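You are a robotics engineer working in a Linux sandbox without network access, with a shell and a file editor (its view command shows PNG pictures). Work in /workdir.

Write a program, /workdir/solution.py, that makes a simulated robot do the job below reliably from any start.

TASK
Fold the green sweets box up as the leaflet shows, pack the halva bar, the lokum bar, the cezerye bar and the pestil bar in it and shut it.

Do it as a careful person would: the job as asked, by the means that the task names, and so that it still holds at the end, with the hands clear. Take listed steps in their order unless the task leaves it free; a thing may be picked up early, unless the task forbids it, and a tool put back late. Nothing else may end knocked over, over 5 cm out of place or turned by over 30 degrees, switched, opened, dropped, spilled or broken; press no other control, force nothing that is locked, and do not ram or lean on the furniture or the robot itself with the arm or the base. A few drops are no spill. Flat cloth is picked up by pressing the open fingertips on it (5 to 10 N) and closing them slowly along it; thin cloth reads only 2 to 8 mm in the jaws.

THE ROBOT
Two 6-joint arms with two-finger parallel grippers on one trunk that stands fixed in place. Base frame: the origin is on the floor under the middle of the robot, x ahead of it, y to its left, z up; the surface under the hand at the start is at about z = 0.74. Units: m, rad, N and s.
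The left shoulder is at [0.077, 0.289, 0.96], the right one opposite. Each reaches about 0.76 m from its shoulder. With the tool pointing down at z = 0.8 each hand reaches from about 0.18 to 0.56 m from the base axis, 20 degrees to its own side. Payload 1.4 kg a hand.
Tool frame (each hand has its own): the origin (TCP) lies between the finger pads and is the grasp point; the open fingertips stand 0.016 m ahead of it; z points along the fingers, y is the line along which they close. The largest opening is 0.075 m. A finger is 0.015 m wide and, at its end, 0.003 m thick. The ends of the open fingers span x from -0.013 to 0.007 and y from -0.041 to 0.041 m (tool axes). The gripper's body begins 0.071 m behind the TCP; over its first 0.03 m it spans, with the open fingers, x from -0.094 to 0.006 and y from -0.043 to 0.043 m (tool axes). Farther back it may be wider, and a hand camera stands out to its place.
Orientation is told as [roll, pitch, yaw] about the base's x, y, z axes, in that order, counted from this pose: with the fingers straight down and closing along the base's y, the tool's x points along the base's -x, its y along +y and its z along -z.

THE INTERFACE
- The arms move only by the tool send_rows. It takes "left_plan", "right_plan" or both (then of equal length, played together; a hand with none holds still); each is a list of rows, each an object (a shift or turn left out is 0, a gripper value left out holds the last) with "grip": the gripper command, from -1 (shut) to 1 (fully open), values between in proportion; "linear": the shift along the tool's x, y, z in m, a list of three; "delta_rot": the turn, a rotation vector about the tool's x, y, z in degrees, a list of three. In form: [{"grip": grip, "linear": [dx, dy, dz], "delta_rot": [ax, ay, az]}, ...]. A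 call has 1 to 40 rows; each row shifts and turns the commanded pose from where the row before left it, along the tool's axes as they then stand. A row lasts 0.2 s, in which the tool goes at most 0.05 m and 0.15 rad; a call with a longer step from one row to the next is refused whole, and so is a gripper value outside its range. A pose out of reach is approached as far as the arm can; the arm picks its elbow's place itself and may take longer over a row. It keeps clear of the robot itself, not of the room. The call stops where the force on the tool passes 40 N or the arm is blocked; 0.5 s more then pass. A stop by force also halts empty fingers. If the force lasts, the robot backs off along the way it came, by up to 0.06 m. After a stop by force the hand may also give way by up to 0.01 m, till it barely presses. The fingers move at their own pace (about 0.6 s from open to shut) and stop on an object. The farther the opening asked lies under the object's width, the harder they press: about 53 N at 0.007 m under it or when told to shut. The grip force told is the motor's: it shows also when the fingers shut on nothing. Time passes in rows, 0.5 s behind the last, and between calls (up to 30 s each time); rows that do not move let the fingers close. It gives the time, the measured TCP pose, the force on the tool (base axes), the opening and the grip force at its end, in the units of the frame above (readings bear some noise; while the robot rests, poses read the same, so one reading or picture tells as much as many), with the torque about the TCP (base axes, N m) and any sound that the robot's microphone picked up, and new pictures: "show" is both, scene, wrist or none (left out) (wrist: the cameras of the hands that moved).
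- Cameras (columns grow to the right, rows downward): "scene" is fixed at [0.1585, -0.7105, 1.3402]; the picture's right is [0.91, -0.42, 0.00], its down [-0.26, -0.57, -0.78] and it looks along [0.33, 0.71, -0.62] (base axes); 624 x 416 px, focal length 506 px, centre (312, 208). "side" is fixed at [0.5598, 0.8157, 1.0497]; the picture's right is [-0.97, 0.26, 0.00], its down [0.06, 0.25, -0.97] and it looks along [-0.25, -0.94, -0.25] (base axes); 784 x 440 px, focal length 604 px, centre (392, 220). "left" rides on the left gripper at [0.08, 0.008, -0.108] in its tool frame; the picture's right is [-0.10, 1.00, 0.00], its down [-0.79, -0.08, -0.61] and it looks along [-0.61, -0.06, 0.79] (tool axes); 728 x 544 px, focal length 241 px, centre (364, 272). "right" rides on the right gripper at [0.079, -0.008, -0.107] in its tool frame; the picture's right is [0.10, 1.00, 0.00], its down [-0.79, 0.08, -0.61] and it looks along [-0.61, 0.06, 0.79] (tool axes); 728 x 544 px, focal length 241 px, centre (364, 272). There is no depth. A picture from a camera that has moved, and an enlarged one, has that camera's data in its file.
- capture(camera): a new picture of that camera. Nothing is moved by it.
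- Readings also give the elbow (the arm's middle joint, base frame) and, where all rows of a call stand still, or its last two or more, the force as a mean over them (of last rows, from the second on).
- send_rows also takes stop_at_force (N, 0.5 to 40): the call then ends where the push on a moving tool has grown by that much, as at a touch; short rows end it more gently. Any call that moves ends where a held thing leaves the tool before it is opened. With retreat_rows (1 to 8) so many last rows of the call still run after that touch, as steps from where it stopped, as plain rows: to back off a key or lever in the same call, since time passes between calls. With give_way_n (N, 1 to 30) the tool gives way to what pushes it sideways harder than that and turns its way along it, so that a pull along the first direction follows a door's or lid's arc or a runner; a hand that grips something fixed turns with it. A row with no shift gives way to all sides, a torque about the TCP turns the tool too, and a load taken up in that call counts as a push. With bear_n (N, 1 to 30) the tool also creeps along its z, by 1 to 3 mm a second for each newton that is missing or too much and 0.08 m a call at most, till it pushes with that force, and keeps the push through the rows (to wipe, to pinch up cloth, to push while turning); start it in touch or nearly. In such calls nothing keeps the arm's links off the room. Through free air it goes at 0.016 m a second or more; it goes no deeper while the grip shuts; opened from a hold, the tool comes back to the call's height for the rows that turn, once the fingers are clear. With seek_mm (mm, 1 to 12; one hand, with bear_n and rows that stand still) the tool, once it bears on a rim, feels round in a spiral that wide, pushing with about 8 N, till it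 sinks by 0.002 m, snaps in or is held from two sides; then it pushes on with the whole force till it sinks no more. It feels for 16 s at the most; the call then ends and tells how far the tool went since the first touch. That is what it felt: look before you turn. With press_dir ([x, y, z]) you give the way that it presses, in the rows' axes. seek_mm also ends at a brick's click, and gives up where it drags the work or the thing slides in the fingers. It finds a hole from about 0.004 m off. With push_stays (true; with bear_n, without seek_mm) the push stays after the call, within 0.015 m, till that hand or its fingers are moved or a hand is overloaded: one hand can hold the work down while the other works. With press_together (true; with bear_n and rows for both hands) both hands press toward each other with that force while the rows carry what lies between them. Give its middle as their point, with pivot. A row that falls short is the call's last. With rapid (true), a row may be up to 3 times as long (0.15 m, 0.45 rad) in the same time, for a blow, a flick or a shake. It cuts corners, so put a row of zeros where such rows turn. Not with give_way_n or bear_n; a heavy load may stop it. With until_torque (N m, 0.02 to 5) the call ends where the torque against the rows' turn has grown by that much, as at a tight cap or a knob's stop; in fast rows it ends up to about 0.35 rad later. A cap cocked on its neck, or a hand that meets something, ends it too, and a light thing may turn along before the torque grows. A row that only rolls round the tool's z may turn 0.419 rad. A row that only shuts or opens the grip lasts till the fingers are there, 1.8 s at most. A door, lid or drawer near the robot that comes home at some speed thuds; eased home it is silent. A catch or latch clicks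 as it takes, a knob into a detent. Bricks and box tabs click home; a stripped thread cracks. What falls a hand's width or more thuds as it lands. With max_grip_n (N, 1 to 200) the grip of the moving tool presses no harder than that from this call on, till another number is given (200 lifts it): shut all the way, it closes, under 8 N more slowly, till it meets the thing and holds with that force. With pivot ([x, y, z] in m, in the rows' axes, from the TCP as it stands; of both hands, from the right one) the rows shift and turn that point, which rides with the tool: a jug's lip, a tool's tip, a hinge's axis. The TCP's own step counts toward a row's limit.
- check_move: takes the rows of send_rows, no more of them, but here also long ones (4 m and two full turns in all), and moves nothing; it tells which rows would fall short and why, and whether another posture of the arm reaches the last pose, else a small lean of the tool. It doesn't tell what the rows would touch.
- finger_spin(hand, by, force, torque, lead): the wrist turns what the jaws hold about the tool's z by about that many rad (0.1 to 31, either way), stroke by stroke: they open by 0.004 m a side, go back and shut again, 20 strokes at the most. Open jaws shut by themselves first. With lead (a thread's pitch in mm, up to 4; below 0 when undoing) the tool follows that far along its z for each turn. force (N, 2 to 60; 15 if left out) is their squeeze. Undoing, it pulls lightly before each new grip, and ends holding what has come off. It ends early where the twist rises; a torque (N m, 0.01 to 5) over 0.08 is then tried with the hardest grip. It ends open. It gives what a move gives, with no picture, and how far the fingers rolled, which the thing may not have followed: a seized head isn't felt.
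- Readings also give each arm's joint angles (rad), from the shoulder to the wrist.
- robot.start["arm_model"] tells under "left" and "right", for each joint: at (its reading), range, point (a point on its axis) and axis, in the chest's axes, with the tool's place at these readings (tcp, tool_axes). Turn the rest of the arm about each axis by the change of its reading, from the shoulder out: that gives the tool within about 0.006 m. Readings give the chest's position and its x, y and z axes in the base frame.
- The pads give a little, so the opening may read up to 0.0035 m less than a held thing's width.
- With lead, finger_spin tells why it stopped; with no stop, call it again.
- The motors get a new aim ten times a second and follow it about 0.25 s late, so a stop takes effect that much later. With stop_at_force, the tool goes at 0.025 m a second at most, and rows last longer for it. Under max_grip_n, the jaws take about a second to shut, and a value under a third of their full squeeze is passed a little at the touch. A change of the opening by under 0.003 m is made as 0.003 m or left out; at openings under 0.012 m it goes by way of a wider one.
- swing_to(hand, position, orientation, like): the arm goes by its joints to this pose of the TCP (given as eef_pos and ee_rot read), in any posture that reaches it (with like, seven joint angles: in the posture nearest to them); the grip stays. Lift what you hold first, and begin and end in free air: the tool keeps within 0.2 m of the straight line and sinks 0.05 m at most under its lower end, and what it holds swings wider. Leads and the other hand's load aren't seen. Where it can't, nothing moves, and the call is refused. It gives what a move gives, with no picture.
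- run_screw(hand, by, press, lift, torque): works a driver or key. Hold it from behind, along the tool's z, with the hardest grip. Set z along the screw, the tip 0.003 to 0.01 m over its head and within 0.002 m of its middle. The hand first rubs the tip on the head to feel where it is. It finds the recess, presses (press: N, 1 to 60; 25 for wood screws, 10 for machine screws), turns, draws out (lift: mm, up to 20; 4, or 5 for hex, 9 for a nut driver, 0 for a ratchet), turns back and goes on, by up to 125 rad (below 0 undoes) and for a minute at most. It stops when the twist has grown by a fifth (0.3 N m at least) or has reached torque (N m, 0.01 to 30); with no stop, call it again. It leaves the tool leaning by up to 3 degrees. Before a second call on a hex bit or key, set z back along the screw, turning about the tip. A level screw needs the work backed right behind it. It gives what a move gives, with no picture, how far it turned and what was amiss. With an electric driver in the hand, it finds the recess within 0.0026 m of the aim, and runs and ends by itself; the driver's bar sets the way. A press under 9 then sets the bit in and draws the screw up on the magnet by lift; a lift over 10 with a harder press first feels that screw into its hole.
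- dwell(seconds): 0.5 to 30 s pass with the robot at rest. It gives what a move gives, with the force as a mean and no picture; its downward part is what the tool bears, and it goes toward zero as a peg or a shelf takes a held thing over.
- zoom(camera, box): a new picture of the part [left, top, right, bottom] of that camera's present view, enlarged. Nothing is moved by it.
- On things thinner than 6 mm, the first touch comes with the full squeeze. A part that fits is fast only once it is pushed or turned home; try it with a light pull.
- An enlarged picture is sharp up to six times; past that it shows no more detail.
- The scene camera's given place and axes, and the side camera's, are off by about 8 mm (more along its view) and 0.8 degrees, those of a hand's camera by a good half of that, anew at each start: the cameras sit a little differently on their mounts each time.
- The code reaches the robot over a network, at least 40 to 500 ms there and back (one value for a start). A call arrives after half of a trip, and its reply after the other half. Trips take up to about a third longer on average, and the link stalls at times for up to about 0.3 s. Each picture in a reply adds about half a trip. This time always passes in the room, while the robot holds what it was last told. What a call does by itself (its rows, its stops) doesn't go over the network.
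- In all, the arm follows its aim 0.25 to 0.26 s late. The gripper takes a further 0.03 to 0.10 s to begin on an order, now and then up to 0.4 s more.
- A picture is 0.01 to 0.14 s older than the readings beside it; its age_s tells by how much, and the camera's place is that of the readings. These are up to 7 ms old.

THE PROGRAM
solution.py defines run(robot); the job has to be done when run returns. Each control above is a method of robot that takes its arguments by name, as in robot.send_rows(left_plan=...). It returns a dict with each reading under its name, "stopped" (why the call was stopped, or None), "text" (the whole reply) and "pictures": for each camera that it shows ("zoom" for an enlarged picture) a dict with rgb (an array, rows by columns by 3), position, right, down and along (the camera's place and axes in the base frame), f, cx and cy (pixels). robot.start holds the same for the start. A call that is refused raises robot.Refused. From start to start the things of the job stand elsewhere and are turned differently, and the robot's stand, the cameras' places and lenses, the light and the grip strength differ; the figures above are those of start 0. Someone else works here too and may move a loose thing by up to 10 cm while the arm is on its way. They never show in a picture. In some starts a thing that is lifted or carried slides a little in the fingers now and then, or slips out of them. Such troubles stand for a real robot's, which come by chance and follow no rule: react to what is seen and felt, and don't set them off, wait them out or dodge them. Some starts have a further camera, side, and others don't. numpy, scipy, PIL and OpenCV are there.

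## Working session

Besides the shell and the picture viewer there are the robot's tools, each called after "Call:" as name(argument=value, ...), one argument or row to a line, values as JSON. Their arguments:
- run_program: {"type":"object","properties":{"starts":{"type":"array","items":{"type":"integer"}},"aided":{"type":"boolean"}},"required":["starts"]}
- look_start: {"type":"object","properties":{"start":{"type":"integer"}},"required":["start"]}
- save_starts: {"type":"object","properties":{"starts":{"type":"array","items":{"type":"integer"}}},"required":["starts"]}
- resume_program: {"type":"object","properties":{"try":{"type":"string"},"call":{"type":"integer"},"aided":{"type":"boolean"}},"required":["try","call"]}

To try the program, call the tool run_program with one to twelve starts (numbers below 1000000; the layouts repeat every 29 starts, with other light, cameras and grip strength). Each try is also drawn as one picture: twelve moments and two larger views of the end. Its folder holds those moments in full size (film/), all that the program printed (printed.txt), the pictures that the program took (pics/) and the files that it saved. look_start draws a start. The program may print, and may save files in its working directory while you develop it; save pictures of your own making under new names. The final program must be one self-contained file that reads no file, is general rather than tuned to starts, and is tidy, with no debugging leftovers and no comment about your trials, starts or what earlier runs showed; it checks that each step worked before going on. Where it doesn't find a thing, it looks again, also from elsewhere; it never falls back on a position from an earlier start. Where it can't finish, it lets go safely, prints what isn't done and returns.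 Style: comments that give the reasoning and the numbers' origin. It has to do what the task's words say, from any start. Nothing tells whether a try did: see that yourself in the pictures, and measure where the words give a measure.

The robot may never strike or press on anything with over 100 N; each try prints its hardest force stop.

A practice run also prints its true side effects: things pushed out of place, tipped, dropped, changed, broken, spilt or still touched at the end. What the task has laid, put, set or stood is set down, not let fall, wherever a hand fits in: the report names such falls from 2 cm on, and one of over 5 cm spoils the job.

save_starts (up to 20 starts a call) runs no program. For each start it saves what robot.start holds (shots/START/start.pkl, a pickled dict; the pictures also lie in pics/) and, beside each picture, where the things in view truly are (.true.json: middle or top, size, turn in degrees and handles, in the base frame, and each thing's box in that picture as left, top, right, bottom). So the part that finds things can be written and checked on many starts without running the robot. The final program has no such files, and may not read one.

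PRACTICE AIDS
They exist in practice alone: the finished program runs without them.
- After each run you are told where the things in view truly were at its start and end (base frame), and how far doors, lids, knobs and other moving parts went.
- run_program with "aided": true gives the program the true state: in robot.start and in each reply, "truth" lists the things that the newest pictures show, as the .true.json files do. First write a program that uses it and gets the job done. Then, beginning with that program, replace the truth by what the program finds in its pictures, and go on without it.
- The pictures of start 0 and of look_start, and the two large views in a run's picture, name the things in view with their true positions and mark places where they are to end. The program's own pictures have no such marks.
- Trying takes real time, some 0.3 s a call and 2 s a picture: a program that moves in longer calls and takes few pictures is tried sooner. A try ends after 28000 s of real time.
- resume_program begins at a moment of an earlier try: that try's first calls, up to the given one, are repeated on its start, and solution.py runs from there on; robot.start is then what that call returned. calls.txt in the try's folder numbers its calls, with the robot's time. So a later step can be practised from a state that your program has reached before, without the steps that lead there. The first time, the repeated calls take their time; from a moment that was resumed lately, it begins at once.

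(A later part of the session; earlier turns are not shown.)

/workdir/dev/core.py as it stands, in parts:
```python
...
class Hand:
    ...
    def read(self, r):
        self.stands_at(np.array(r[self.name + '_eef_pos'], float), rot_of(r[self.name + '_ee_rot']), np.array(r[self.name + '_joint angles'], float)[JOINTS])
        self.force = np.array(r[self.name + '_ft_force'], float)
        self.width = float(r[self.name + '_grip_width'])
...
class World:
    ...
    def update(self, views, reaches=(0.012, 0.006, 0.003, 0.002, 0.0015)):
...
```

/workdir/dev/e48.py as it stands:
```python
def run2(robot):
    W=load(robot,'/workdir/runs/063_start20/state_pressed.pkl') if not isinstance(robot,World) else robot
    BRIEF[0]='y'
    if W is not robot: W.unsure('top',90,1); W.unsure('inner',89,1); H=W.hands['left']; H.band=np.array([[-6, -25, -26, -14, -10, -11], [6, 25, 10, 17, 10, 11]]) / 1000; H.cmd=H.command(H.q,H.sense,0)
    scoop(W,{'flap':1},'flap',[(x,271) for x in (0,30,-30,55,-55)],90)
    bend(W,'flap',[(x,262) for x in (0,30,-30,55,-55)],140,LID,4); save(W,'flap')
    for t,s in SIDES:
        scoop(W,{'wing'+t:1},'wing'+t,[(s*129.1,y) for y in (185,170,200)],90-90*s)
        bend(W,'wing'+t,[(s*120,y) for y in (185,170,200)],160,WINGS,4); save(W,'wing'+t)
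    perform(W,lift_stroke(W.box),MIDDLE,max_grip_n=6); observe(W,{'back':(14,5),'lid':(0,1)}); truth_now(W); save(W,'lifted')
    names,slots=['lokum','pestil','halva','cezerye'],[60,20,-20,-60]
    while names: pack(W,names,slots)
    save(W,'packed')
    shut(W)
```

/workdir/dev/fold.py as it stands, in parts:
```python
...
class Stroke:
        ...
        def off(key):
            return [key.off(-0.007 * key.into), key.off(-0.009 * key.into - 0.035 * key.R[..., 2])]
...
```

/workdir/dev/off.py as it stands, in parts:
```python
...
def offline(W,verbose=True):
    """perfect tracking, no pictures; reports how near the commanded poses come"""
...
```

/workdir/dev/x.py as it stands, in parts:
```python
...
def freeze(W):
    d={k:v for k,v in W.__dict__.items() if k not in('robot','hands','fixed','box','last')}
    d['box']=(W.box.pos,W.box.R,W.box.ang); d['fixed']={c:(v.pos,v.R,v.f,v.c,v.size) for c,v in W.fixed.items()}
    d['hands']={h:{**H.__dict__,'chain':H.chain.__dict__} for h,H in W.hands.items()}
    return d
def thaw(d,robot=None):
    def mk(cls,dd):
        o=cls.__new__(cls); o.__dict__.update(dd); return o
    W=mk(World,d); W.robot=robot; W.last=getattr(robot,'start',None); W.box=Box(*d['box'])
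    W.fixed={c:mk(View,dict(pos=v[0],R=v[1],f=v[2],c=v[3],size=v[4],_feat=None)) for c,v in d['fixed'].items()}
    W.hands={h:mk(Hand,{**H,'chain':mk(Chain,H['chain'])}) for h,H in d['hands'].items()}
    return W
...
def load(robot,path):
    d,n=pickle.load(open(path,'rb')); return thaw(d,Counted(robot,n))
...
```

```bash
cd /workdir && cat dev/fold.py
```

```text
# ---------------------------------------------------------------- a fingertip on a panel
def _finger_edges():
    """Points along the four long edges of a finger: x, y from the pad, z."""
    up = np.r_[np.arange(0, 0.016, 0.001), np.arange(0.016, 0.047, 0.002)]
    thick = 0.0025 + 0.17 * up + 0.25 * np.maximum(up - 0.026, 0)
    front, rear = 0 * up + 0.006, -0.0053 - 0.85 * up
    return np.concatenate([np.c_[x, y, TIP[2] - up] for x, y in ((front, 0 * up), (front, thick), (rear, 0 * up), (rear, 0.0013 + thick / 2))])
FINGER_EDGES = _finger_edges()
SHUT_EDGES = np.r_[FINGER_EDGES, FINGER_EDGES * [1, -1, 1]]

def within(name, uv):
    """Whether points in the flat blank's axes lie on a panel (its convex hull)."""
    ring = cv2.convexHull(PANELS[name]['outline'].astype(np.float32))[:, 0].astype(float)
    t = np.roll(ring, -1, 0) - ring
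    return np.all(uv @ np.c_[t[:, 1], -t[:, 0]].T <= np.sum(ring * np.c_[t[:, 1], -t[:, 0]], 1) + 1e-7, -1)

def normal(box, name, face=-1):
    return face * box.frames()[0][NAMES.index(name)][:, 2]

def way_off(box, name, face=-1):
    """The way off a panel's face: along its normal, but never down into the table."""
    away = normal(box, name, face)
    away[2] = max(away[2], 0)
    return away / np.linalg.norm(away)

def touch(box, name, spot, R, opening, face=-1, finger=None):
    """TCP places, one for each R, at which a fingertip lies on a face of a panel (-1: the box's outside) at `spot` (mm).
    Where the finger's shank meets the panel's edge first, it stays that much short.
    `finger` is the side (+-1 along the tool's y) of the one that touches, if the jaws are open.
    Also gives the places of contact in the flat blank's axes."""
    Rs, ts = box.frames()
    Rp, t = Rs[NAMES.index(name)], ts[NAMES.index(name)]
    if finger is None:
        rays, tip = SHUT_EDGES @ R.transpose(0, 2, 1), R @ TIP
    else:
        side = np.stack([1 + 0 * finger, finger, 1 + 0 * finger], -1)[:, None]
        rays = ((FINGER_EDGES + [0, opening / 2, 0]) * side) @ R.transpose(0, 2, 1)
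        tip = R @ TIP + R[..., 1] * finger[:, None] * opening / 2
    p = box.at(*spot, 0, name) - tip
    # The tip stays a centimetre under the panel's highest edge, so that this can't slip off it.
    brim = (PANELS[name]['outline'] @ Rp[2, :2]).max() + t[2]
    away = way_off(box, name, face)
    p[:, 2] = np.maximum(np.minimum(p[:, 2], brim - 0.010 - 0.1 * min(brim - TABLE, 0.04) + 0.022 * away[2] - tip[:, 2]), box.pos[2] - rays[..., 2].min(1))
    local, d = (p[:, None] + rays - t) @ Rp, away @ Rp
    shift = (face * CARD / 2 - local[..., 2]) / d[2]
    hits = local[..., :2] + shift[..., None] * d[:2]
    shift = np.where(within(name, hits), shift, 0)
    return p + shift.max(1)[:, None] * away, hits[np.arange(len(p)), shift.argmax(1)]

def lever(name, uv):
    """How far points of a panel are from its crease."""
    x, y, _ = PANELS[name]['axis']
    return np.abs((uv - PANELS[name]['pivot'][:2]) @ [-y, x])

# A crease bent this far (degrees) ... keeps this much; past about 115 degrees it is crushed and keeps more.
PEAKS, KEPT = (0, 12, 42, 106, 138, 160), (0, 0, 17, 56, 79, 93)
def keeps(peak):
    return np.interp(peak, PEAKS, KEPT)

def peak_for(kept):
    return np.interp(kept, KEPT[1:], PEAKS[1:])

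def turns(angles, axis):
    return rv(np.radians(angles)[:, None] * np.eye(3)[axis])

# ---------------------------------------------------------------- strokes
class Stroke:
    """A move in many variants. keys(box, k) lists its steps for the variants k; the first and last are in free air.
    `touching` names the panels that the fingers are meant to meet."""
    def __init__(self, box, keys, cost, touching):
        steps = keys(box, np.arange(len(cost)))
        self.box, self.keys, self.touching = box, keys, touching
        self.limit = dict.fromkeys(HANDS, 2.0)     # the ease that something else allows each hand and variant
        self.cost = cost + np.max([s.cost + 0 * cost for s in steps], 0)
        hardest = int(np.argmax([np.abs(s.push).max() for s in steps]))
        self.samples = [steps[i] for i in sorted({*np.linspace(0, len(steps) - 1, 9).astype(int), 1, hardest})]
        # How well the hand clears the box itself is the same wherever the box lies.
        self.bound = np.full(len(cost), 1.3)
        for s in self.samples:
            k, balls = np.flatnonzero(self.bound > 0), hand_balls(s.opening)
            if len(k):
                c = s.p[k, None] + balls[:, :3] @ s.R[k].transpose(0, 2, 1)
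                self.bound[k] = np.minimum(self.bound[k], clearance(c, balls[:, 3], panel_blocks(s.box), touching))
    def rate(self, W, h, box, quick=False, most=60):
        """The best variants for a hand, with their ease less their cost; reach sifts them before clearance does."""
        samples = [s if box is self.box else s.carried(self.box, box) for s in (self.samples[2::3] if quick else self.samples)]
        score = np.minimum(self.bound, self.limit[h])
        k = np.flatnonzero(score > 0.15)
        score = score[k]
        for step in ('reach', 'clearance'):
            for s in samples:
                if len(k):
                    new = (W.hands[h].chain.ik(s.p[k], s.R[k])[1] - 0.03) / 0.2 if step == 'reach' else ease(W, h, s.p[k], s.R[k], s.opening, s.box, NOBODY, self.touching, 0.1, s.push[k])
                    score = np.minimum(score, new)
                    k, score = k[score > 0.15], score[score > 0.15]
            order = np.argsort(self.cost[k] - score)
            if step == 'reach':
                order = order[:150:3] if quick else order[:400]
            k, score = k[order], score[order]
        return [(worth, h, i) for worth, i in zip(score - self.cost[k], k[:most])]
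    def steps(self, box, i):
        return [s.one() for s in self.keys(box, np.array([i]))]

def sweep(W, h, steps):
    """The balls of an arm along a stroke."""
    return shape_of(W, h, [steps[j] for j in np.linspace(0, len(steps) - 1, 6).astype(int)])

def press_poses(W, h, places, states, mate, force):
    """Poses of the shut fingers on these places (listed best first), best first, each with its worth."""
    i, lean, toward, spin = grid(np.arange(len(places)), (12, 26, 38, 50), np.arange(0, 360, 30), np.arange(0, 360, 24))
    R = leaning(lean, toward, spin)
    p = np.array(places)[i] - apply(R, lowest_corner(R))
    cost = 0.002 * lean + 0.02 * i
    _, room, joints = W.hands[h].chain.ik(p, R)
    score = np.minimum((room - 0.03) / 0.2, 1.3)
    if len(mate[0]):
        # Crossed arms lock each other in: each wrist has to keep to its own side of the other.
        apart = (joints[:, 1, 1, None] - mate[0][:, 4 - ARM_BALLS, 1]) * (1 if h == 'left' else -1)
        score = np.minimum(score, 0.4 + apart.min(1) / 0.1)
    for box, who in [(states[0], (mate[0][::max(1, len(mate[0]) - 1)], [], mate[2]))] + [(b, NOBODY) for b in states[1:]] + [(states[0], mate)]:
        k = np.flatnonzero(score > 0.15)
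        k = k[np.argsort((cost - score)[k])]
        if who is mate:
            score[k[150:]], k = 0, k[:150]
        if len(k):
            score[k] = np.minimum(score[k], ease(W, h, p[k], R[k], 0.0, box, who, ROLL * int(places[0][2] > TABLE + 0.02), floor=0.15, push=np.r_[-force * UP, 0, 0, 0]))
    return [(score[k] - cost[k], (p[k], R[k])) for k in np.argsort(cost - score)[:4] if score[k] > 0.15]

def press(W, h, pose, force):
    """Come down on the box's floor from just above, looking first, and keep it pressed on the table."""
    before = W.box
    look(W, [h])
    p, R = carried(pose, before, W.box)
    move(W, h, [Key(p + 0.004 * UP, R)] + [Key(p, R, loads=[(-u * force * UP, TIP)]) for u in (0.2, 0.6, 1)])
    W.hands[h].holds = True
    W.loosen(0.002, 1)

HOLD = 10.0
def pair(W, stroke, box, spots):
    """The best hand and variant for a stroke with the box at this place, and poses for the other hand on the spots."""
    options = sorted(sum((stroke.rate(W, h, box) for h in HANDS), []), reverse=True)
    best = -9, None, None, None
    for worth, h, i in options[:1] + options[2:40:7]:
        if worth < best[0] + 0.15:
            break
        if not spots:
            return worth, h, i, None
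        steps = stroke.steps(box, i)
        states = [steps[j].box for j in np.linspace(0, len(steps) - 4, 6).astype(int)]
        poses = press_poses(W, other(h), [box.at(*s) for s in spots], states, sweep(W, h, steps), HOLD)
        if poses and min(worth, poses[0][0]) > best[0]:
            best = min(worth, poses[0][0]), h, i, poses
    return best

# ---------------------------------------------------------------- sliding the box to where a stroke is easy
def shifted(box, d):
    """The box moved by x, y (m) and turned (degrees)."""
    return Box(box.pos + [d[0], d[1], 0], Rz(d[2]) @ box.R, box.ang)

def slide_path(W, d):
    """The steps of a slide, which turns the box before, while or after shifting it, or None. The box must
    meet nothing on the way, and its floor must stay where the table is known to be."""
    Rs, ts = W.box.frames()
    rim = (ts[E_PANEL] + apply(Rs[E_PANEL], E_POINT))[::3] - W.box.pos
    end = shifted(W.box, d)
    if any(cv2.pointPolygonTest(W.table, end.at(x, y)[:2].tolist(), False) < 0 for x in (-90, 90) for y in (-60, 60)):
        return None
    for corner in np.array([np.array(d) / 2, (d[0], d[1], 0), (0, 0, d[2])]):
        path = np.concatenate([np.linspace(a, b, int(np.abs((b - a) / [0.02, 0.02, 7]).max()) + 2) for a, b in ((0 * corner, corner), (corner, d))])
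        points = np.array([W.box.pos + [x, y, 0] + rim @ Rz(turn).T for x, y, turn in path])
        gap = np.min([block_gap(points, 0, b).min(1) for b in (TRUNK['plate'], TRUNK['column'], *W.things.values())], 0)
        if gap.min() >= min(0.012, gap[0] - 0.001):
            return path
    return None

def handles(box):
    """Places where the jaws can pinch a standing wall: panel, spot and the bearing of its outside."""
    out = [('side' + t, (s * 120, y), 90 - 90 * s) for t, s in SIDES for y in (0, -30, 30) if box.ang['side' + t] > 55]
    return out + [('front', (x, -90), -90) for x in (0, -40, 40) if min(box.ang[n] for n in ('front', 'top', 'inner')) > 80]
SIDES = (('+', 1), ('-', -1))

def slide_stroke(box, path, only=None):
    """The jaws pinch a wall and take the box along, lifted a little so that they don't press it on the table."""
    grips = [g for g in handles(box) if only in (None, g[0])]
    j, side, flip = grid(np.arange(len(grips)), np.arange(-40, 41, 10), (90, -90))
    out = np.array([g[2] for g in grips])[j]
    R_all = turns(out, 2) @ turns(side, 0) @ turns(flip, 2) @ R0
    def keys(box, k):
        def key(d, lift, opening):
            b = shifted(box, d)
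            R = b.R @ R_all[k]
            return Key(np.array([b.at(*spot, 0, name) for name, spot, _ in grips])[j[k]] + lift * UP - R @ TIP, R, max(opening, 0.004), b, ask=opening)
        first = [key(path[0], 0.05, 0.034), key(path[0], 0, 0.034)] + [key(path[0], 0, 0)] * 5
        return first + [key(d, 0.004, 0) for d in path] + [key(path[-1], 0, 0)] + [key(path[-1], z, 0.034) for z in (0, 0, 0.05)]
    return Stroke(box, keys, 0.003 * np.abs(side) + 0.03 * (j % 3 > 0), [g[0] for g in grips] + ['top', 'inner'])

def better_place(W, stroke, spots, now):
    """The slide that makes a stroke easiest for the least effort, or None; found by sampling ever closer round the best."""
    rng = np.random.default_rng(0)
    def effort(d):
        return 0.1 + 1.2 * np.hypot(d[0], d[1]) + 0.002 * abs(d[2])
    found = []
    for spread in (1, 1.5, 0.5, 0.3):
        middle = max(found)[1] if found and spread < 1 else np.r_[(np.array([0.38, 0]) - W.box.pos[:2]) / 2, 0]
        tries = middle + spread * rng.normal(0, 1, (200, 3)) * [0.04, 0.06, 30]
        for d in itertools.islice((d for d in tries if slide_path(W, d) is not None), 20):
            b = shifted(W.box, d)
            worths = [max([o[0] for o in stroke.rate(W, h, b, True)], default=-1) for h in HANDS]
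            if spots:
                far = [np.linalg.norm(b.pos[:2] - W.hands[other(h)].chain.foot[:2]) for h in HANDS]
                worths = np.minimum(worths, (0.64 - np.array(far)) / 0.1)
            found.append((min(max(worths), 1.0) - effort(d), tuple(d)))
    best = now, None
    for guess, d in sorted(found, reverse=True)[:8]:
        if guess > best[0] + 0.1:
            worth = min(pair(W, stroke, shifted(W.box, d), spots)[0], pair(W, slide_stroke(W.box, slide_path(W, d)), W.box, ())[0] + 0.4, 1.0) - effort(d)
            best = max(best, (worth, d), key=lambda o: o[0])
    return best[1]

def choose(W, stroke, spots=(), may_slide=True):
    """As `pair`, after sliding the box to a better place if that pays."""
    worth, h, i, poses = pair(W, stroke, W.box, spots)
    for _ in range(3):
        d = better_place(W, stroke, spots, worth) if may_slide and worth < 0.55 and handles(W.box) else None
        if d is None:
            break
        note('SLIDE', round(worth, 2), np.round(d, 3))
        perform(W, slide_stroke(W.box, slide_path(W, d)), may_slide=False, max_grip_n=20)
        W.box = shifted(W.box, d)
        W.loosen(0.008, 3)
        look(W, [*HANDS, *W.fixed], WIDE)
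        worth, h, i, poses = pair(W, stroke, W.box, spots)
        if worth > 0.3:
            break
    if h is None:
        raise Trouble('out of reach')
    note('READY', h, i, round(worth, 2))
    return worth, h, i, poses

def get_ready(W, stroke, spots=(), may_slide=True):
    """Bring one hand to the stroke's start and set the other on the floor at one of the spots. Gives hand and variant."""
    _, h, i, poses = choose(W, stroke, spots, may_slide)
    g, steps = other(h), stroke.steps(W.box, i)
    holder, mate = W.hands[g], sweep(W, h, steps)
    p, R = holder.true()
    stays = min(ease(W, g, p[None] + 0.004 * UP, R[None], holder.width, s.box, mate, ROLL * int(p[2] > TABLE + 0.04), push=holder.push)[0] for s in steps[::4])
    if spots and holder.holds and stays > 0.7 and min(np.linalg.norm(W.box.at(*s) - holder.tip()) for s in spots) < 0.025:
        way = find_way(W, h, (steps[0].p, steps[0].R), steps[0].opening)
        if way is not None:
            follow_way(W, h, way, steps[0].opening)
            return h, i
    let_go(W, g)
    if not spots and stays < 0.9:
        park(W, g, mate)
    travel(W, h, (steps[0].p, steps[0].R), steps[0].opening)
    if not spots:
        return h, i
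    for _, (p, R) in poses:
        way = find_way(W, g, (p + 0.02 * UP, R), 0.0)
        if way is not None:
            follow_way(W, g, way, 0.0)
            press(W, g, (p, R), HOLD)
            return h, i
    raise Trouble('no way for the holding hand')
WIDE = (0.03, 0.02, 0.012, 0.006, 0.003, 0.002, 0.0015)

def push_stroke(box, name, spots, there, back, carry=0.0, crush=0.0, face=-1, touching=(), count=2500):
    """Shut fingertips push a panel through `there`, a list of crease angles, press on it with the force `crush`, and let it
    come `back`. While the panel is low the finger's shank carries its edge by friction, pressing against it with `carry`."""
    path = there + back
    rng = np.random.default_rng(0)
    j = rng.integers(len(spots), size=count)
    lean, toward, spin, follow = (rng.uniform(0, 1, (count, 4)) ** [0.7, 1, 1, 2] * [52, 360, 360, 0.6]).T
    R_all = box.R.T @ leaning(lean, toward, spin)
    # The hand may turn along with the panel by the share `follow`.
    turned = [lg(box.R.T @ box.with_(a).frames()[0][NAMES.index(name)] @ box.with_(path[len(path) // 3]).frames()[0][NAMES.index(name)].T @ box.R) for a in path]
    def keys(box, k):
        out = []
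        for angles, turn in zip(path, turned):
            b, R = box.with_(angles), box.R @ rv(follow[k, None] * turn) @ R_all[k]
            p, uv = np.zeros((len(k), 3)), np.zeros((len(k), 2))
            for n in np.unique(j[k]):
                p[j[k] == n], uv[j[k] == n] = touch(b, name, spots[n], R[j[k] == n], 0.0, face)
            outward, away = normal(b, name, face), way_off(b, name, face)
            key = Key(p, R, 0.0, b, [(-carry * np.clip(-outward[2] / 0.5 - 0.3, 0, 1) * away, TIP)])
            # Bad are a contact near the crease, a finger that points away from the face, and one that overhangs a low edge.
            key.into, key.cost = -away, 30 * np.maximum(lever(name, np.array(spots[0]) / 1000) - 0.004 - lever(name, uv), 0)
            key.cost += 0.3 * np.maximum(R[..., 2] @ outward, 0)
            key.rise = np.clip(-2 * outward[2], 0, 1) * np.clip((outward[2] + 0.94) * 8, 0, 1)
            if outward[2] < -0.6:
                rays = SHUT_EDGES @ R.transpose(0, 2, 1)
                height, ahead = rays[..., 2] - rays[..., 2].min(1, keepdims=True), -rays @ away
                ramp = np.degrees((np.where(height < 0.004, ahead, -1).max(1) - np.where(height < 0.018, ahead, -1).max(1)) / 0.014)
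                key.cost += 0.004 * (25 - np.degrees(-R[..., 2] @ away)).clip(0) + 0.04 * np.maximum(-12 - ramp, 0)
            out.append(key)
        def off(key):
            return [key.off(-0.007 * key.into), key.off(-0.009 * key.into - 0.035 * key.R[..., 2])]
        ends, peak = off(out[0])[::-1] + off(out[-1]), out[len(there) - 1]
        # Leaning the force downward, as far as friction allows, keeps it from shoving the box.
        down = (peak.into - 0.4 * UP) / np.linalg.norm(peak.into - 0.4 * UP)
        hard = [peak.plus(u * crush * down) for u in (0.25, 0.5, 0.75, 1, 1, 1, 1, 0.6, 0.25) if crush]
        for key in out[len(there):]:
            key.into = None
        return ends[:2] + out[:len(there)] + hard + out[len(there):] + ends[2:]
    return Stroke(box, keys, 0.002 * lean + 0.04 * j + 0.15 * follow, (name, *touching))

def jaw_axes(out, tilt, side, flip):
    """Tool axes, in the box's, with the jaws closing along the bearing `out`; `tilt` lifts the outer finger."""
    return Rz(out) @ Ry(-tilt) @ turns(side, 0) @ turns(flip, 2) @ R0

def jaw_tip(out, side, flip, which, opening):
    """The lowest corner of the outer (1) or inner (-1) finger's pad, in tool axes."""
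    R = jaw_axes(out, 0, side, flip)
    return np.c_[lowest_corner(R)[:, 0], which * np.sign(R[..., 1] @ Rz(out)[:, 0]) * opening / 2, 0 * side + TIP[2]]

def scoop_stroke(box, shares, name, edges, out, rise=42, press=25.0, span=0.066):
    """One fingertip presses the card on the table, the other squeezes a panel's cut edge and lifts it by friction
    as the hand tilts. `shares` tells how the bend spreads over the creases between the two."""
    j, side, flip = grid(np.arange(len(edges)), np.arange(-40, 41, 8), (90, -90))
    def keys(box, k):
        o = box.R @ Rz(out)[:, 0]
        def tip(which, w):
            return jaw_tip(out, side[k], flip[k], which, w)
        def edge(b):
            return np.array([b.at(*e, -1.5, name) for e in edges])[j[k]]
        # The inner fingertip stays where it is set down; the outer one starts on the table.
        foot = edge(box) * [1, 1, 0] + (box.pos[2] + CARD / 2) * UP - span * o
        under = edge(box)[0, 2] - (box.pos[2] - CARD / 2)
        def key(b, inner, outer, opening=None):
            d = edge(b)[0] - foot[0]
            d = np.array([d @ o, d[2]])
            R = box.R @ jaw_axes(out, np.degrees(np.arctan2(d[1], d[0]) - np.arcsin(under / np.linalg.norm(d))), side[k], flip[k])
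            w = opening or np.sqrt(d @ d - under ** 2)
            return Key(foot - apply(R, tip(-1, w)), R, w, b, [(-inner * press * UP, tip(-1, w)), (-outer * press * UP, tip(1, w))], opening or 0.0)
        down = key(box, 0.15, 0.15, OPEN)
        steps = [down.off(0.02 * UP), down.off(0.004 * UP), down, key(box, 0.5, 0.5, OPEN)] + [key(box, 0.5, 0.5) for _ in range(4)]
        steps[-1].least = span - 0.018
        for a in np.linspace(0, rise, int(rise / 5) + 1):
            b = box.with_({n: box.ang[n] + share * a for n, share in shares.items()})
            steps.append(key(b, 1, 0))
        rest = box.with_({n: max(keeps(b.ang[n]), box.ang[n]) for n in shares})
        end = key(b, 0.3, 0, OPEN)
        return steps + [end, end.off(0.006 * UP + 0.003 * o, box=rest), end.off(0.03 * UP + 0.003 * o, box=rest)]
    return Stroke(box, keys, 0.004 * np.abs(side) + 0.03 * j, (name, *shares))

def roll_stroke(box, reach=30):
    """One finger of the open jaws pushes the inner wall over and down, `reach` mm from its crease; the other
    catches the front wall from outside, and in the end the two pinch the double wall. The tabs have to slide over the
    floor for that, and would jam if the pad rubbed downward: so the jaws then close along a line that rises."""
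    x, side, flip, most = grid((0, -22, 22, -44, 44), np.arange(-40, 41, 10), (90, -90), (22, 30, 38))
    start = np.array([box.ang[n] for n in ROLL])
    curl = max(start[1] + start[2] + 15, 60)
    def state(over):
        top = max(start[1], np.interp(over, (0, 100, 130, 158, 168, 180), (0, 68, 88, 88, 75, 68)))
        return np.interp(over, (60, 100, 130, 152), (76, 84, 88, 90)), top, over - top
    path = [*np.linspace(start, state(curl), 7)] + [state(a) for a in np.linspace(curl, 158, 14)[1:]]
    def keys(box, k):
        def key(angles, tilt, down=5.0):
            b, over = box.with_(dict(zip(ROLL, angles))), angles[1] + angles[2]
            R = box.R @ turns(tilt + 0 * side[k], 0) @ jaw_axes(90, 0, side[k], flip[k])
            lead = np.sign(R[..., 1] @ box.R[:, 1])
            p = np.zeros((len(k), 3))
            for n in np.unique(x[k]):
                m = x[k] == n
                p[m] = touch(b, 'inner', (n, -118.3 - reach), R[m], 0.0, finger=lead[m])[0]
            # The other finger comes down well outside the front wall and only then closes in on it, with its tip or its pad.
            along, outward = R[..., 1] * lead[:, None], normal(b, 'front')
            to_brim = b.at(0, -111.5, -1.5, 'front') - p - R @ TIP
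            gap = max((to_brim @ outward / -(along @ outward)).max(), -np.sum(to_brim * along, 1).min()) + np.interp(over, (100, 128), (0.012, 0))
            w = gap if over > 90 else np.clip(gap, 0.03, 0.05)
            if over > 122:
                return Key(p - along * w / 2, R, w, b, [(-down * UP, TIP)], ask=w if over < 160 else 0.0)
            out = Key(p - along * w / 2, R, w, b, [(-normal(b, 'inner') * over / 70, TIP)])
            out.into = -normal(b, 'inner')
            return out
        def tilt(angles):
            """Both pads stick, so the outer one has to stay at one height on the front wall."""
            _, y, z = box.local(box.with_(dict(zip(ROLL, angles))).at(0, -118.3 - reach, -1.5, 'inner'))
            return np.minimum(most[k], np.degrees(np.arctan2(z - 21, y + 68)))
        out = [key(a, tilt(a)) for a in path]
        pinch = [key(state(a), t, 2.0) for a, t in ((163, -10), (170, -10), (176, -10), (180, -10), (180, -8), (180, -5), (180, -2), (180, 0), (180, 0), (180, 0))]
        first, last = out[0], pinch[-1]
        away = way_off(first.box, 'inner')
        return ([first.off(0.009 * away - 0.03 * first.R[..., 2]), first.off(0.007 * away)] + out + pinch
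                + [last.off(0, 0.03), last.off(-0.05 * last.R[..., 2], 0.03)])
    return Stroke(box, keys, 0.003 * np.abs(side) + 0.002 * np.abs(x) + 0.004 * np.abs(most - 30), ROLL + ('fear+', 'fear-'))

def lift_stroke(box, rise=52):
    """The jaws pinch a wing lightly, so that it can turn between them, and raise the lid far enough for a finger to get under it."""
    s, y, side, flip, follow = grid((1, -1), (200, 180), np.arange(-40, 41, 10), (90, -90), (0, 0.5, 1))
    def keys(box, k):
        def key(a, opening, lift=0.0):
            b = box.with_({'back': box.ang['back'] + 0.72 * a, 'lid': box.ang['lid'] + 0.28 * a})
            R = box.R @ turns(follow[k] * a, 0) @ jaw_axes(0, 0, side[k], flip[k])
            spots = np.array([b.at(n * 112, m, 0, 'wing' + '-+'[int(n > 0)]) for n, m in zip(s[k], y[k])])
            return Key(spots + lift * UP - R @ TIP, R, max(opening, 0.004), b, ask=opening)
        rest = keeps(0.72 * rise) + 2
        return ([key(0, 0.03, 0.045), key(0, 0.03)] + [key(0, 0)] * 5 + [key(a, 0) for a in (*np.linspace(0, rise, 8)[1:], *np.linspace(rise, rest, 5)[1:])]
                + [key(rest, 0.03), key(rest, 0.03), key(rest, 0.03, 0.045)])
    return Stroke(box, keys, 0.003 * np.abs(side) + 0.05 * (1 - follow), ('wing+', 'wing-'))

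BAR = np.array([0.0425, 0.016, 0.0095])
GRASP = np.array([0.0, 0.0, 0.010])     # the tool point that is put 4 mm over a bar's middle
BAR_SIDE, BAR_FLIP, BAR_END, BAR_ALONG = grid(np.arange(-48, 49, 6), (90, -90), (90, -90), (0, 0.014, -0.014))
BAR_COST = 0.002 * np.abs(BAR_SIDE) + 5 * np.abs(BAR_ALONG)
BAR_AXES = jaw_axes(90, 0, BAR_SIDE, BAR_FLIP)
def bar_key(middle, R, k, lift, opening, box, ask=None):
    middle, R = middle + R[..., 0] * BAR_ALONG[k, None], R @ BAR_AXES[k]
    return Key(middle + (0.004 + lift) * UP - R @ GRASP, R, opening, box, ask=ask)

def pick_stroke(box, name, bar):
    def keys(box, k):
        def key(lift, opening, ask=None):
            return bar_key(bar[0], bar[1], k, lift, opening, box, ask)
        return [key(0.06, 0.06), key(0.025, 0.06), key(0, 0.06), key(0, 0.032, 0.0), key(0.03, 0.032, 0.0), key(0.085, 0.032, 0.0)]
    return Stroke(box, keys, BAR_COST, (name,))

def place_stroke(box, x):
    def keys(box, k):
        def key(lift, opening, ask=None):
            return bar_key(box.at(x, 5, 11), box.R @ turns(BAR_END[k], 2), k, lift, opening, box, ask)
        return [key(z, 0.032, 0.0) for z in (0.085, 0.05, 0.024, 0.004, 0)] + [key(z, 0.039) for z in (0, 0.022, 0.07)]
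    return Stroke(box, keys, BAR_COST, ('side+', 'side-'))
ROLL = ('front', 'top', 'inner')
SPRING = 0.0107    # N m for each metre of crease and each degree that it would spring back
```

```bash
cd /workdir && cat dev/job.py dev/dbg.py dev/x.py dev/off.py
```

```text
# ---------------------------------------------------------------- folding
def perform(W, stroke, spots=(), may_slide=True, **options):
    h, i = get_ready(W, stroke, spots, may_slide)
    W.loosen(0.002, 1)
    look(W, [h]); sync(W)
    steps = stroke.steps(W.box, i)
    go = (lambda keys: trace(W, h, keys, **options)) if TRACE[0] else lambda keys: move(W, h, keys, **options)
    go(steps[:2])
    settle(W, h, steps[1])
    hand, part, done = W.hands[h], [], True
    for key, after in zip(steps[2:-2], steps[3:]):
        part.append(key)
        if key.least or after is steps[-2] or (key.into is None) != (after.into is None):
            done = (go(part) if key.into is None else drive(W, h, part, **options)) and hand.width >= key.least
            part = []
            if not done:
                note('BAIL', mm(hand.width))
                break
    if not (done and go(steps[-2:])):
        # The hand goes straight up before it opens, or it would shove the box.
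        here = hand.key()
        here.opening = here.ask = hand.opening if hand.width < 0.002 else min(hand.width + 0.012, OPEN)
        move(W, h, [here.off(0), here.off(0.012 * UP), here.off(0.03 * UP - 0.02 * here.R[:, 2])])
    return done

def observe(W, guesses):
    for n, (a, sd) in guesses.items():
        W.unsure(n, a, sd)
    W.loosen(0.004, 1.5)
    look(W, [*HANDS, *W.fixed]); sync(W)
    note('  now', ' '.join(f'{k} {v:.1f}' for k, v in W.box.ang.items() if abs(v) > 1))

MIDDLE = [(*xy, 1.5) for xy in ((0, 0), (35, 0), (-35, 0), (0, 30), (0, -30), (60, 20), (-60, 20), (60, -20), (-60, -20))]
def scoop(W, shares, name, edges, out, squeeze=16, rise=42):
    for attempt in itertools.count():
        if W.box.local(W.box.at(*edges[0], 0, name))[2] > 7.5:
            return
        if attempt == 5:
            raise Trouble('would not lift')
        note('SCOOP', name)
        done = perform(W, scoop_stroke(W.box, shares, name, edges, out, rise), max_grip_n=squeeze)
        observe(W, {n: (keeps(W.box.ang[n] + 36 * share) if done else W.box.ang[n], 6) for n, share in shares.items()})

def bend(W, name, spots, peak, holds, carry=0.0, crush=0.0, kept=None):
    a, kept = W.box.ang[name], kept or keeps(peak)
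    note('BEND', name, round(a, 1), peak)
    there, back = [*np.linspace(a, peak, int((peak - a) / 8) + 2), peak, peak], np.linspace(peak, kept - 3, 4)[1:]
    perform(W, push_stroke(W.box, name, spots, *([{name: x} for x in part] for part in (there, back)), carry, crush), holds)
    observe(W, {name: (kept, 10)}); truth_now(W)

def straighten(W, name):
    """A crease keeps some degrees of the way it was last moved, so a side that was pushed outward is pinched upright once more."""
    perform(W, slide_stroke(W.box, np.zeros((1, 3)), name), max_grip_n=10)
    observe(W, {name: (W.box.ang[name] + 4, 4)}); truth_now(W)

def raise_front(W):
    start = np.array([W.box.ang[n] for n in ROLL])
    def state(a):
        give = np.interp(a - start[0], (0, 12, 40, 92), (0, 11, 25, 36))
        return dict(zip(ROLL, (a, start[1] + 0.55 * give, start[2] + 0.45 * give)))
    there = [state(a) for a in (*np.linspace(start[0], 24, 7), *np.linspace(24, 94, 11)[1:], 94)]
    back = [state(80), state(65), state(50), dict(zip(ROLL, (45, start[1] + 5, start[2])))]
    perform(W, push_stroke(W.box, 'inner', [(x, -134) for x in (0, 20, -20)], there, back, 4.0, touching=ROLL), MIDDLE)
    observe(W, {n: (back[-1][n], 8) for n in ROLL}); truth_now(W)
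REAR = [(x, y, 1.5) for y in (40, 55, 20) for x in (0, 35, -35)]
LID = [(x, y, 1.5) for y in (150, 170, 130) for x in (0, 30, -30)]
WINGS = [(x, y, 1.5) for y in (185, 165) for x in (0, 30, -30)]
RIM = [(x, -65, 46.4) for x in (0, 30, -30, 60, -60)]

def pack(W, names, slots):
    options = []
    for name in names:
        pick = pick_stroke(W.box, name, W.things[name])
        limit = {h: np.zeros(len(pick.cost)) for h in HANDS}
        for worth, h, i in sum((pick.rate(W, h, W.box, most=400) for h in HANDS), []):
            limit[h][i] = worth + pick.cost[i]
        for x in slots:
            place = place_stroke(W.box, x)
            place.limit = limit
            # Far slots are filled while there is still a choice of bars for them.
            options.append((min(pair(W, place, W.box, ())[0], 0.6) + W.box.at(x, 0)[0], name, x, place))
    _, name, x, place = max(options, key=lambda o: o[0])
    _, h, i, _ = choose(W, place, ())
    hand, steps = W.hands[h], pick_stroke(W.box, name, W.things[name]).steps(W.box, i)
    note('PACK', name, x, h, i, BAR_SIDE[i])
    let_go(W, other(h))
    park(W, other(h), sweep(W, h, place.steps(W.box, i)))
    travel(W, h, (steps[0].p, steps[0].R), steps[0].opening)
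    look(W, [h])
    move(W, h, steps[1:2]); settle(W, h, steps[1])
    move(W, h, steps[2:3]); settle(W, h, steps[2])
    W.play({}, {h: 0.0}, rest=6, max_grip_n=6)
    note('  grip', mm(hand.width), W.last[h + '_grip_force'])
    move(W, h, steps[4:])
    del W.things[name]
    steps = place.steps(W.box, i)
    hand.load = np.c_[GRASP + np.outer(np.array([-0.03, 0, 0.03]) - BAR_ALONG[i], BAR_AXES[i][0]), [0.021] * 3]
    travel(W, h, (steps[0].p, steps[0].R), 0.032)
    hand.load = NO_LOAD
    look(W, [h])
    note('  grip', mm(hand.width), W.last[h + '_grip_force'])
    steps = place.steps(W.box, i)
    move(W, h, steps[1:3]); settle(W, h, steps[2])
    move(W, h, steps[3:4]); settle(W, h, steps[3])
    move(W, h, [steps[4].plus(-2 * UP)])
    W.play({}, {h: 0.039}, rest=2)
    move(W, h, steps[6:])
    names.remove(name), slots.remove(x)

def shut(W):
    a = W.box.ang['back'] + W.box.ang['lid']
    def state(total):
        back = min(total - np.interp(total, (a, 60), (W.box.ang['lid'], 10)), 90.5)
        return {'back': back, 'lid': total - back, 'flap': W.box.ang['flap'] if total < 150 else 103}
    totals = [*np.linspace(a, 140, int((140 - a) / 8) + 2), 146, 152, 156, 159, 162, 165, 168, 171, 174, 177, 180, 182]
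    stroke = push_stroke(W.box, 'lid', [(x, 200) for x in (0, 25, -25)], [state(t) for t in totals], [state(180)])
    h, i = get_ready(W, stroke, RIM)
    g = other(h)
    W.loosen(0.002, 1)
    look(W, [h]); sync(W)
    steps = stroke.steps(W.box, i)
    at = dict(zip(totals, steps[2:]))
    move(W, h, steps[:2]); settle(W, h, steps[1])
    drive(W, h, [at[t] for t in totals if t <= 146])
    W.box = at[146].box
    let_go(W, g)
    x, lean, toward, spin = grid((0, 30, -30), (30, 40, 50), np.arange(-130, -49, 20), np.arange(0, 360, 15))
    R = W.box.R @ leaning(lean, toward, spin)
    def finger(total, k, off=0.0):
        b = W.box.with_(state(total))
        return Key(np.array([b.at(n, 254, -1.5 - off, 'flap') for n in x[k]]) - R[k] @ TIP, R[k], 0.0, b)
    k = np.arange(len(x))
    score = np.min([ease(W, g, s.p, s.R, 0.0, s.box, touching=('flap',)) for s in (finger(156, k, 26), finger(156, k, 2), finger(165, k, 2))], 0)
    k = np.argmax(score - 0.002 * np.abs(toward + 90) - 0.002 * np.abs(x))[None]
    note('TUCK', score[k], x[k], lean[k], toward[k], spin[k])
    first = finger(156, k, 32).one()
    follow_way(W, g, find_way(W, g, (first.p, first.R), 0.0), 0.0)
    TRACE[0] = 1 if W.robot else 0
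    go = trace if W.robot else move
    drive(W, h, [at[152], at[156]])
    inward = W.box.R[:, 1]
    go(W, g, [finger(156, k, off).one().plus(f * inward) for off, f in ((20, 0), (12, 0.5), (6, 1), (2, 1.5))])
    for t in (159, 162, 165):
        drive(W, h, [at[t]])
        go(W, g, [finger(t, k, 2).one().plus(1.5 * inward)])
    drive(W, h, [at[168]]); save(W, 'tucked')
    last = finger(165, k, 2).one()
    go(W, g, [last.off(0.002 * UP - 0.008 * inward), last.off(0.01 * UP - 0.025 * inward), last.off(0.025 * UP - 0.05 * inward)])
    drive(W, h, [at[t] for t in totals if t > 168]); save(W, 'down')
    go(W, h, [at[182].plus(-f * UP - 0.3 * f * inward) for f in (4, 8, 12, 6, 1)])
    go(W, h, [at[180].off(z * UP) for z in (0.005, 0.012, 0.025, 0.05)])
    TRACE[0] = 0
    truth_now(W)
TRUE={'front wall':'front','wall top':'top','inner wall':'inner','back wall':'back','lid':'lid','lid flap':'flap','left side':'side-','right side':'side+','left front ear':'fear-','right front ear':'fear+','left back ear':'bear-','right back ear':'bear+','left lid wing':'wing-','right lid wing':'wing+'}
def true_box(truth,prev=None):
    T={t['name']:t for t in truth}
    b=T['green sweets box']; ang=dict(prev.ang) if prev else {}
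    for n,t in T.items():
        if n[17:] in TRUE: ang[TRUE[n[17:]]]=t['now']
    B=Box([*b['centre'][:2],0.7415],Rz(b['yaw']),ang); B.tilt=b.get('tilt'); B.z=b['centre'][2]
    B.known=[TRUE[n[17:]] for n in T if n[17:] in TRUE]
    return B
def draw(box,view,name=None,extra=None,up=1):
    im=cv2.resize(view.rgb[:,:,::-1].copy(),None,fx=up,fy=up,interpolation=cv2.INTER_CUBIC)
    e=visible_edges(box,view)
    off,w=find_edges(view,e,0.002)
    for uv,ww,o,sc in zip(e['uv'],w,off,e['scale']):
        cv2.circle(im,tuple(np.round(((uv+0.5)*up-0.5)*16).astype(int).tolist()),16,(0,255,255) if ww>0 and abs(o)<max(1,0.001*sc) else (0,0,255),-1,cv2.LINE_AA,4)
    for P in (extra if extra is not None else []):
        uv=view.project(P)[0]; cv2.circle(im,tuple(np.round(((uv+0.5)*up-0.5)*16).astype(int).tolist()),32,(255,0,255),-1,cv2.LINE_AA,4)
    if name: cv2.imwrite(name,im)
    return im
def loadpic(f):
    import json
    p=json.load(open(f[:-4]+'.json')); p['rgb']=cv2.imread(f)[:,:,::-1].copy(); return p
LOG=open('log.txt','w')
def note(*a):
    print(*a,file=LOG,flush=True)
def mm(v,k=1): return np.round(np.asarray(v)*1000,k).tolist()
np.set_printoptions(suppress=True,linewidth=200)
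class Counted:
    def __init__(s,r,n=0): s.r,s.n,s.start,s.Refused=r,n,r.start,r.Refused
    def __getattr__(s,k):
        def f(**kw):
            s.n+=1; return getattr(s.r,k)(**kw)
        return f
def freeze(W):
    d={k:v for k,v in W.__dict__.items() if k not in('robot','hands','fixed','box','last')}
    d['box']=(W.box.pos,W.box.R,W.box.ang); d['fixed']={c:(v.pos,v.R,v.f,v.c,v.size) for c,v in W.fixed.items()}
    d['hands']={h:{**H.__dict__,'chain':H.chain.__dict__} for h,H in W.hands.items()}
    return d
def thaw(d,robot=None):
    def mk(cls,dd):
        o=cls.__new__(cls); o.__dict__.update(dd); return o
    W=mk(World,d); W.robot=robot; W.last=getattr(robot,'start',None); W.box=Box(*d['box'])
    W.fixed={c:mk(View,dict(pos=v[0],R=v[1],f=v[2],c=v[3],size=v[4],_feat=None)) for c,v in d['fixed'].items()}
    W.hands={h:mk(Hand,{**H,'chain':mk(Chain,H['chain'])}) for h,H in d['hands'].items()}
    return W
def save(W,tag):
    pickle.dump((freeze(W),W.robot.n),open(f'state_{tag}.pkl','wb')); note('SAVE',tag,'call',W.robot.n,'t',W.last['t'])
def load(robot,path):
    d,n=pickle.load(open(path,'rb')); return thaw(d,Counted(robot,n))
def known_truth(replies):
    T=None; kn=set()
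    for r in replies:
        if 'truth' in r:
            try: T=true_box(r['truth'],T); kn|=set(T.known)
            except KeyError: pass
    if T is not None: T.known=kn
    return T
def look(W,cams,reaches=(0.012,0.006,0.003,0.002,0.0015),tag=None):
    rs=[]; ns=[]
    for c in cams:
        rs.append(W.robot.capture(camera=c)); ns.append((c,W.robot.n))
    T=known_truth(rs)
    pickle.dump((freeze(W),ns,reaches,None if T is None else (T.pos,T.R,{k:T.ang[k] for k in T.known})),open(f'look_{ns[0][1]:04d}.pkl','wb'))
    views=[W.place_view(c,r['pictures'][c]) for c,r in zip(cams,rs)]
    info=W.update(views,reaches); b=W.box
    if T is None: note('look',ns[0][1],cams,info['all'],mm(b.pos),round(b.yaw,1),{k:round(v) for k,v in b.ang.items() if abs(v)>1.5})
    else: note('look',ns[0][1],*cams,info['all'],'off',mm(b.pos-T.pos,0),round(b.yaw-T.yaw),' '.join(f'{k} {b.ang[k]:.0f}/{T.ang[k]:.0f}' for k in HINGES if k in T.known and abs(b.ang[k]-T.ang[k])>2))
    W.true=None if T is None else {k:T.ang[k] for k in T.known}
    return info
def setup(robot):
    W=World(Counted(robot)); T=true_box(robot.start['truth']); W.box=Box(T.pos,T.R,T.ang)
    for h,H in W.hands.items():
        eye,m=find_eye(H,W.robot.zoom(camera=h,box=[250,200,480,372])['pictures']['zoom'])
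        H.eye=(eye,H.eye[1])
    aid_things(W,robot.start['truth'])
    views=[W.place_view(c,p) for c,p in robot.start['pictures'].items()]
    W.update(views,(0.03,0.02,0.012,0.006,0.003,0.002,0.0015))
    return W
def truth_now(W,tag=''):
    rs=[W.robot.capture(camera=c) for c in ('scene','left','right')]; T=known_truth(rs)
    note('TRUE',tag,W.robot.n,' '.join(f'{k} {T.ang[k]:.1f}' for k in HINGES if k in T.known and abs(T.ang[k])>0.5),mm(T.pos[:2],0),round(T.yaw),T.tilt)
    return T
def sync(W):
    if W.true:
        for k,v in W.true.items():
            if abs(W.box.ang[k]-v)>2: W.unsure(k,v,1.0)
NS=[0]
def trace(W,h,keys,every=1,**options):
    H=W.hands[h]
    for n in range(0,len(keys),every):
        ok=move(W,h,keys[n:n+every],**options); G=W.last[h+'_grip_force']
        r=W.robot.zoom(camera=h,box=[164,120,564,420]); cv2.imwrite(f's_{NS[0]:03d}.png',r['pictures']['zoom']['rgb'][:,:,::-1]); NS[0]+=1
        T=known_truth([r]); p,R=H.true(); pa,Ra=H.true(H.aim)
        tips=[np.round(W.box.local(p+R@(TIP+[0,s*H.width/2,0])),1).tolist() for s in(-1,1)]
        if BRIEF[0]:
            if NS[0]%TRACE[0]==0: note(' s',NS[0]-1,*[t[1:] if BRIEF[0]=='y' else t[::2] for t in np.round(tips).tolist()[:1+(H.width>0.002)]],f'w{H.width*1000:.0f}','lag',np.round((pa+Ra@TIP-p-R@TIP)@W.box.R*1000).tolist(),'P',np.round(H.push[:3]@W.box.R).tolist(),
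             '' if T is None else ' '.join(f'{k} {T.ang[k]:.0f}' for k in HINGES if k in T.known and abs(T.ang[k]-W.box.ang[k])>2)+f' {mm((T.pos-W.box.pos)[:2]@W.box.R[:2,:2],0)} {T.tilt}')
        else: note('   s',NS[0]-1,'tips',*tips,'w',mm(H.width),mm(H.opening,0),'G',G,'lag',np.round((pa+Ra@TIP-p-R@TIP)@W.box.R*1000).tolist(),np.round(np.degrees(lg(Ra@R.T))@W.box.R).tolist(),'push',np.round(H.push[:3]@W.box.R).tolist(),'F',np.round(-H.force@W.box.R).tolist(),
             '' if T is None else ' '.join(f'{k} {T.ang[k]:.0f}' for k in HINGES if k in T.known and abs(T.ang[k]-W.box.ang[k])>1)+f' box {mm((T.pos-W.box.pos)[:2]@W.box.R[:2,:2],0)} {T.tilt}')
        if not ok and not W.slipped: break
    return ok
TRACE=[0]; BRIEF=[0]
def load_look(robot,path,n):
    return thaw(pickle.load(open(path,'rb'))[0],Counted(robot,n))
def run(robot):
    try: run2(robot)
    except Exception:
        import traceback; note(''.join(l for l in traceback.format_exc().splitlines(True) if '^^' not in l)[-500:])
LEAF20=block((0.605,-0.104,0.872),(0.21,0.149,0.004),Rz(-100)@Rx(60))

def aid_things(W,truth):
    pts=[W.box.at(*(1000*p),0,n)[:2] for n in NAMES for p in PANELS[n]['outline']]
    for t in truth:
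        if t['name'].endswith(' bar'):
            W.things[t['name'][:-4]]=block(t['centre'],(0.0425,0.016,0.0095),Rz(t['yaw'])); pts.append(t['centre'][:2])
    W.things['leaflet']=LEAF20
    m,R,half=W.things['leaflet']; pts+=[(m+R@[s*half[0],0,0])[:2] for s in(-1,1)]
    W.table=cv2.convexHull(np.array(pts,np.float32))
import os,sys,pickle
os.makedirs('/tmp/off',exist_ok=True); _cwd=os.getcwd(); os.chdir('/tmp/off')
exec(''.join(open('/workdir/dev/'+f).read() for f in('base.py','model.py','kin.py','core.py','plan.py','eye.py','fold.py','job.py','dbg.py','x.py')))
os.chdir(_cwd)
class Fake:
    def __init__(s,n): s.start=pickle.load(open(f'/workdir/shots/{n}/start.pkl','rb'))
def why(W,h,s,touching=(),mate=None):
    """binding constraints for one key"""
    hand=W.hands[h]; out={}
    depth=np.r_[TIP[2]-hand_balls(s.opening)[:,2],[1]*(3+ARM_BALLS)]; margin=np.clip(0.003+0.1*depth,0,0.012)
    for told in (0,1):
        p,R=hand.told(s.p[None],s.R[None],s.push[None]) if told else (s.p[None],s.R[None])
        q,room,j=hand.chain.ik(p,R); out['room%d'%told]=float(((room+0.02)/0.05 if told else (room-0.03)/0.2)[0]),int(np.argmin(np.minimum(q-hand.chain.lo,hand.chain.hi-q)))
        c,r=arm_balls(p,R,j,s.opening)
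        g=np.where(depth>0.02+told,c[...,2]-r-TABLE-CARD,1)[0]/margin; out['table%d'%told]=g.min(),g.argmin()
        for name,b in (TRUNK if told else {**TRUNK,**W.things,**panel_blocks(s.box or W.box)}).items():
            counts=depth>0.045 if name in touching else depth<1 if name==h else True
            g=np.where(counts,block_gap(c,r,b)-(0.003 if told else -0.004*(name in TRUNK)),1)[0]/margin; out[name+str(told)]=g.min(),g.argmin()
    return ' '.join(f'{k}:{v[0]:.2f}#{v[1]}' for k,v in sorted(out.items(),key=lambda kv:kv[1][0])[:2])
def diag(W,st,n=3):
    keys=st.keys(W.box,np.arange(len(st.cost)))
    for h in HANDS:
        sc=np.array([ease(W,h,s.p,s.R,s.opening,s.box,NOBODY,st.touching,-9,s.push) for s in keys[::2]+keys[-1:]])
        for i in np.argsort(st.cost-sc.min(0))[:n]:
            j=sc[:,i].argmin(); s=(st.steps(W.box,i)[::2]+st.steps(W.box,i)[-1:])[j]
            print(h,i,round(sc[j,i],2),'cost',round(st.cost[i],2),'key',2*j,'z',s.R[:,2].round(2),'x',s.R[:,0].round(2),why(W,h,s,st.touching))

import json,glob
def shot_truth(n): return sum([json.load(open(f))['things'] for f in glob.glob(f'/workdir/shots/{n}/pics/000_*.true.json')],[])

def offline(W,verbose=True):
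    """perfect tracking, no pictures; reports how near the commanded poses come"""
    g=globals(); W.stat=dict(calls=0,rows=0,looks=0,arm=9,trunk=9)
    def play(commands,opening=None,rest=2,**options):
        n=0
        for h,w in (opening or {}).items(): W.hands[h].opening=W.hands[h].width=np.atleast_1d(w)[-1]
        for h in opening or {}:
            if options.get('max_grip_n')==16 and W.hands[h].width==0: W.hands[h].width=0.06
        for h,c in commands.items():
            H=W.hands[h]; n=max(n,len(H.rows(c))); H.q=H.aim.copy()
            P,Q=H.chain.fk(np.array(c)); a,r=arm_balls(P,Q,H.chain.ik(P,Q)[2],H.opening); m=shape_of(W,other(h))
            gap=ball_gap(a,r,m[1],m[2]); tr=min(block_gap(a,r,b).min() for k,b in TRUNK.items() if k!=h)
            if verbose and (gap.min()<0.006 or tr<0.002): print('   NEAR',h,'row',gap.argmin(),'of',len(gap),mm(gap.min()),'trunk',mm(tr))
            W.stat['arm']=min(W.stat['arm'],gap.min()); W.stat['trunk']=min(W.stat['trunk'],tr)
        W.stat['calls']+=1; W.stat['rows']+=n+rest
        W.last={h+'_grip_force':0 for h in HANDS}; W.last['t']=0
        return True
    W.play=play; W.true=None
    def look(W,cams,*a,**k): W.stat['looks']+=len(cams)
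    g['look']=look; g['truth_now']=g['save']=lambda *a,**k:None; g['note']=print if verbose else lambda *a:None
    Hand.learn=lambda s,b:None
    return W
```

```bash
cd /workdir && cat > /tmp/t2.py <<'E'
exec(open('/workdir/dev/off.py').read())
exec(open('/workdir/dev/e48.py').read())
W=offline(thaw(pickle.load(open('/workdir/runs/063_start20/state_pressed.pkl','rb'))[0]),False)
W.box.ang.update(top=90,inner=89)
def shut(W): pickle.dump(freeze(W),open('/tmp/pre_shut.pkl','wb'))
t=time.time(); run2(W); print(W.stat,time.time()-t, W.box.pos,W.box.yaw,W.box.ang)
E
python3 /tmp/t2.py; ls start0/pics runs/074_start20 | head -30
```

```text
runs/074_start20:
calls.txt
film
film.png
log.txt
pics
printed.txt
s_000.png
s_001.png
s_002.png
s_003.png
s_004.png
s_005.png
s_006.png
s_007.png
s_008.png
s_009.png
s_010.png
s_011.png
s_012.png
s_013.png
s_014.png
s_015.png
s_016.png
s_017.png
solution.py

start0/pics:
000_left.json
000_left.pngTraceback (most recent call last):
  File "/tmp/t2.py", line 6, in <module>
    t=time.time(); run2(W); print(W.stat,time.time()-t, W.box.pos,W.box.yaw,W.box.ang)
                   ~~~~^^^
  File "<string>", line 14, in run2
  File "/tmp/t2.py", line 5, in shut
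    def shut(W): pickle.dump(freeze(W),open('/tmp/pre_shut.pkl','wb'))
                 ~~~~~~~~~~~^^^^^^^^^^^^^^^^^^^^^^^^^^^^^^^^^^^^^^^^^^
AttributeError: Can't get local object 'offline.<locals>.play'
```

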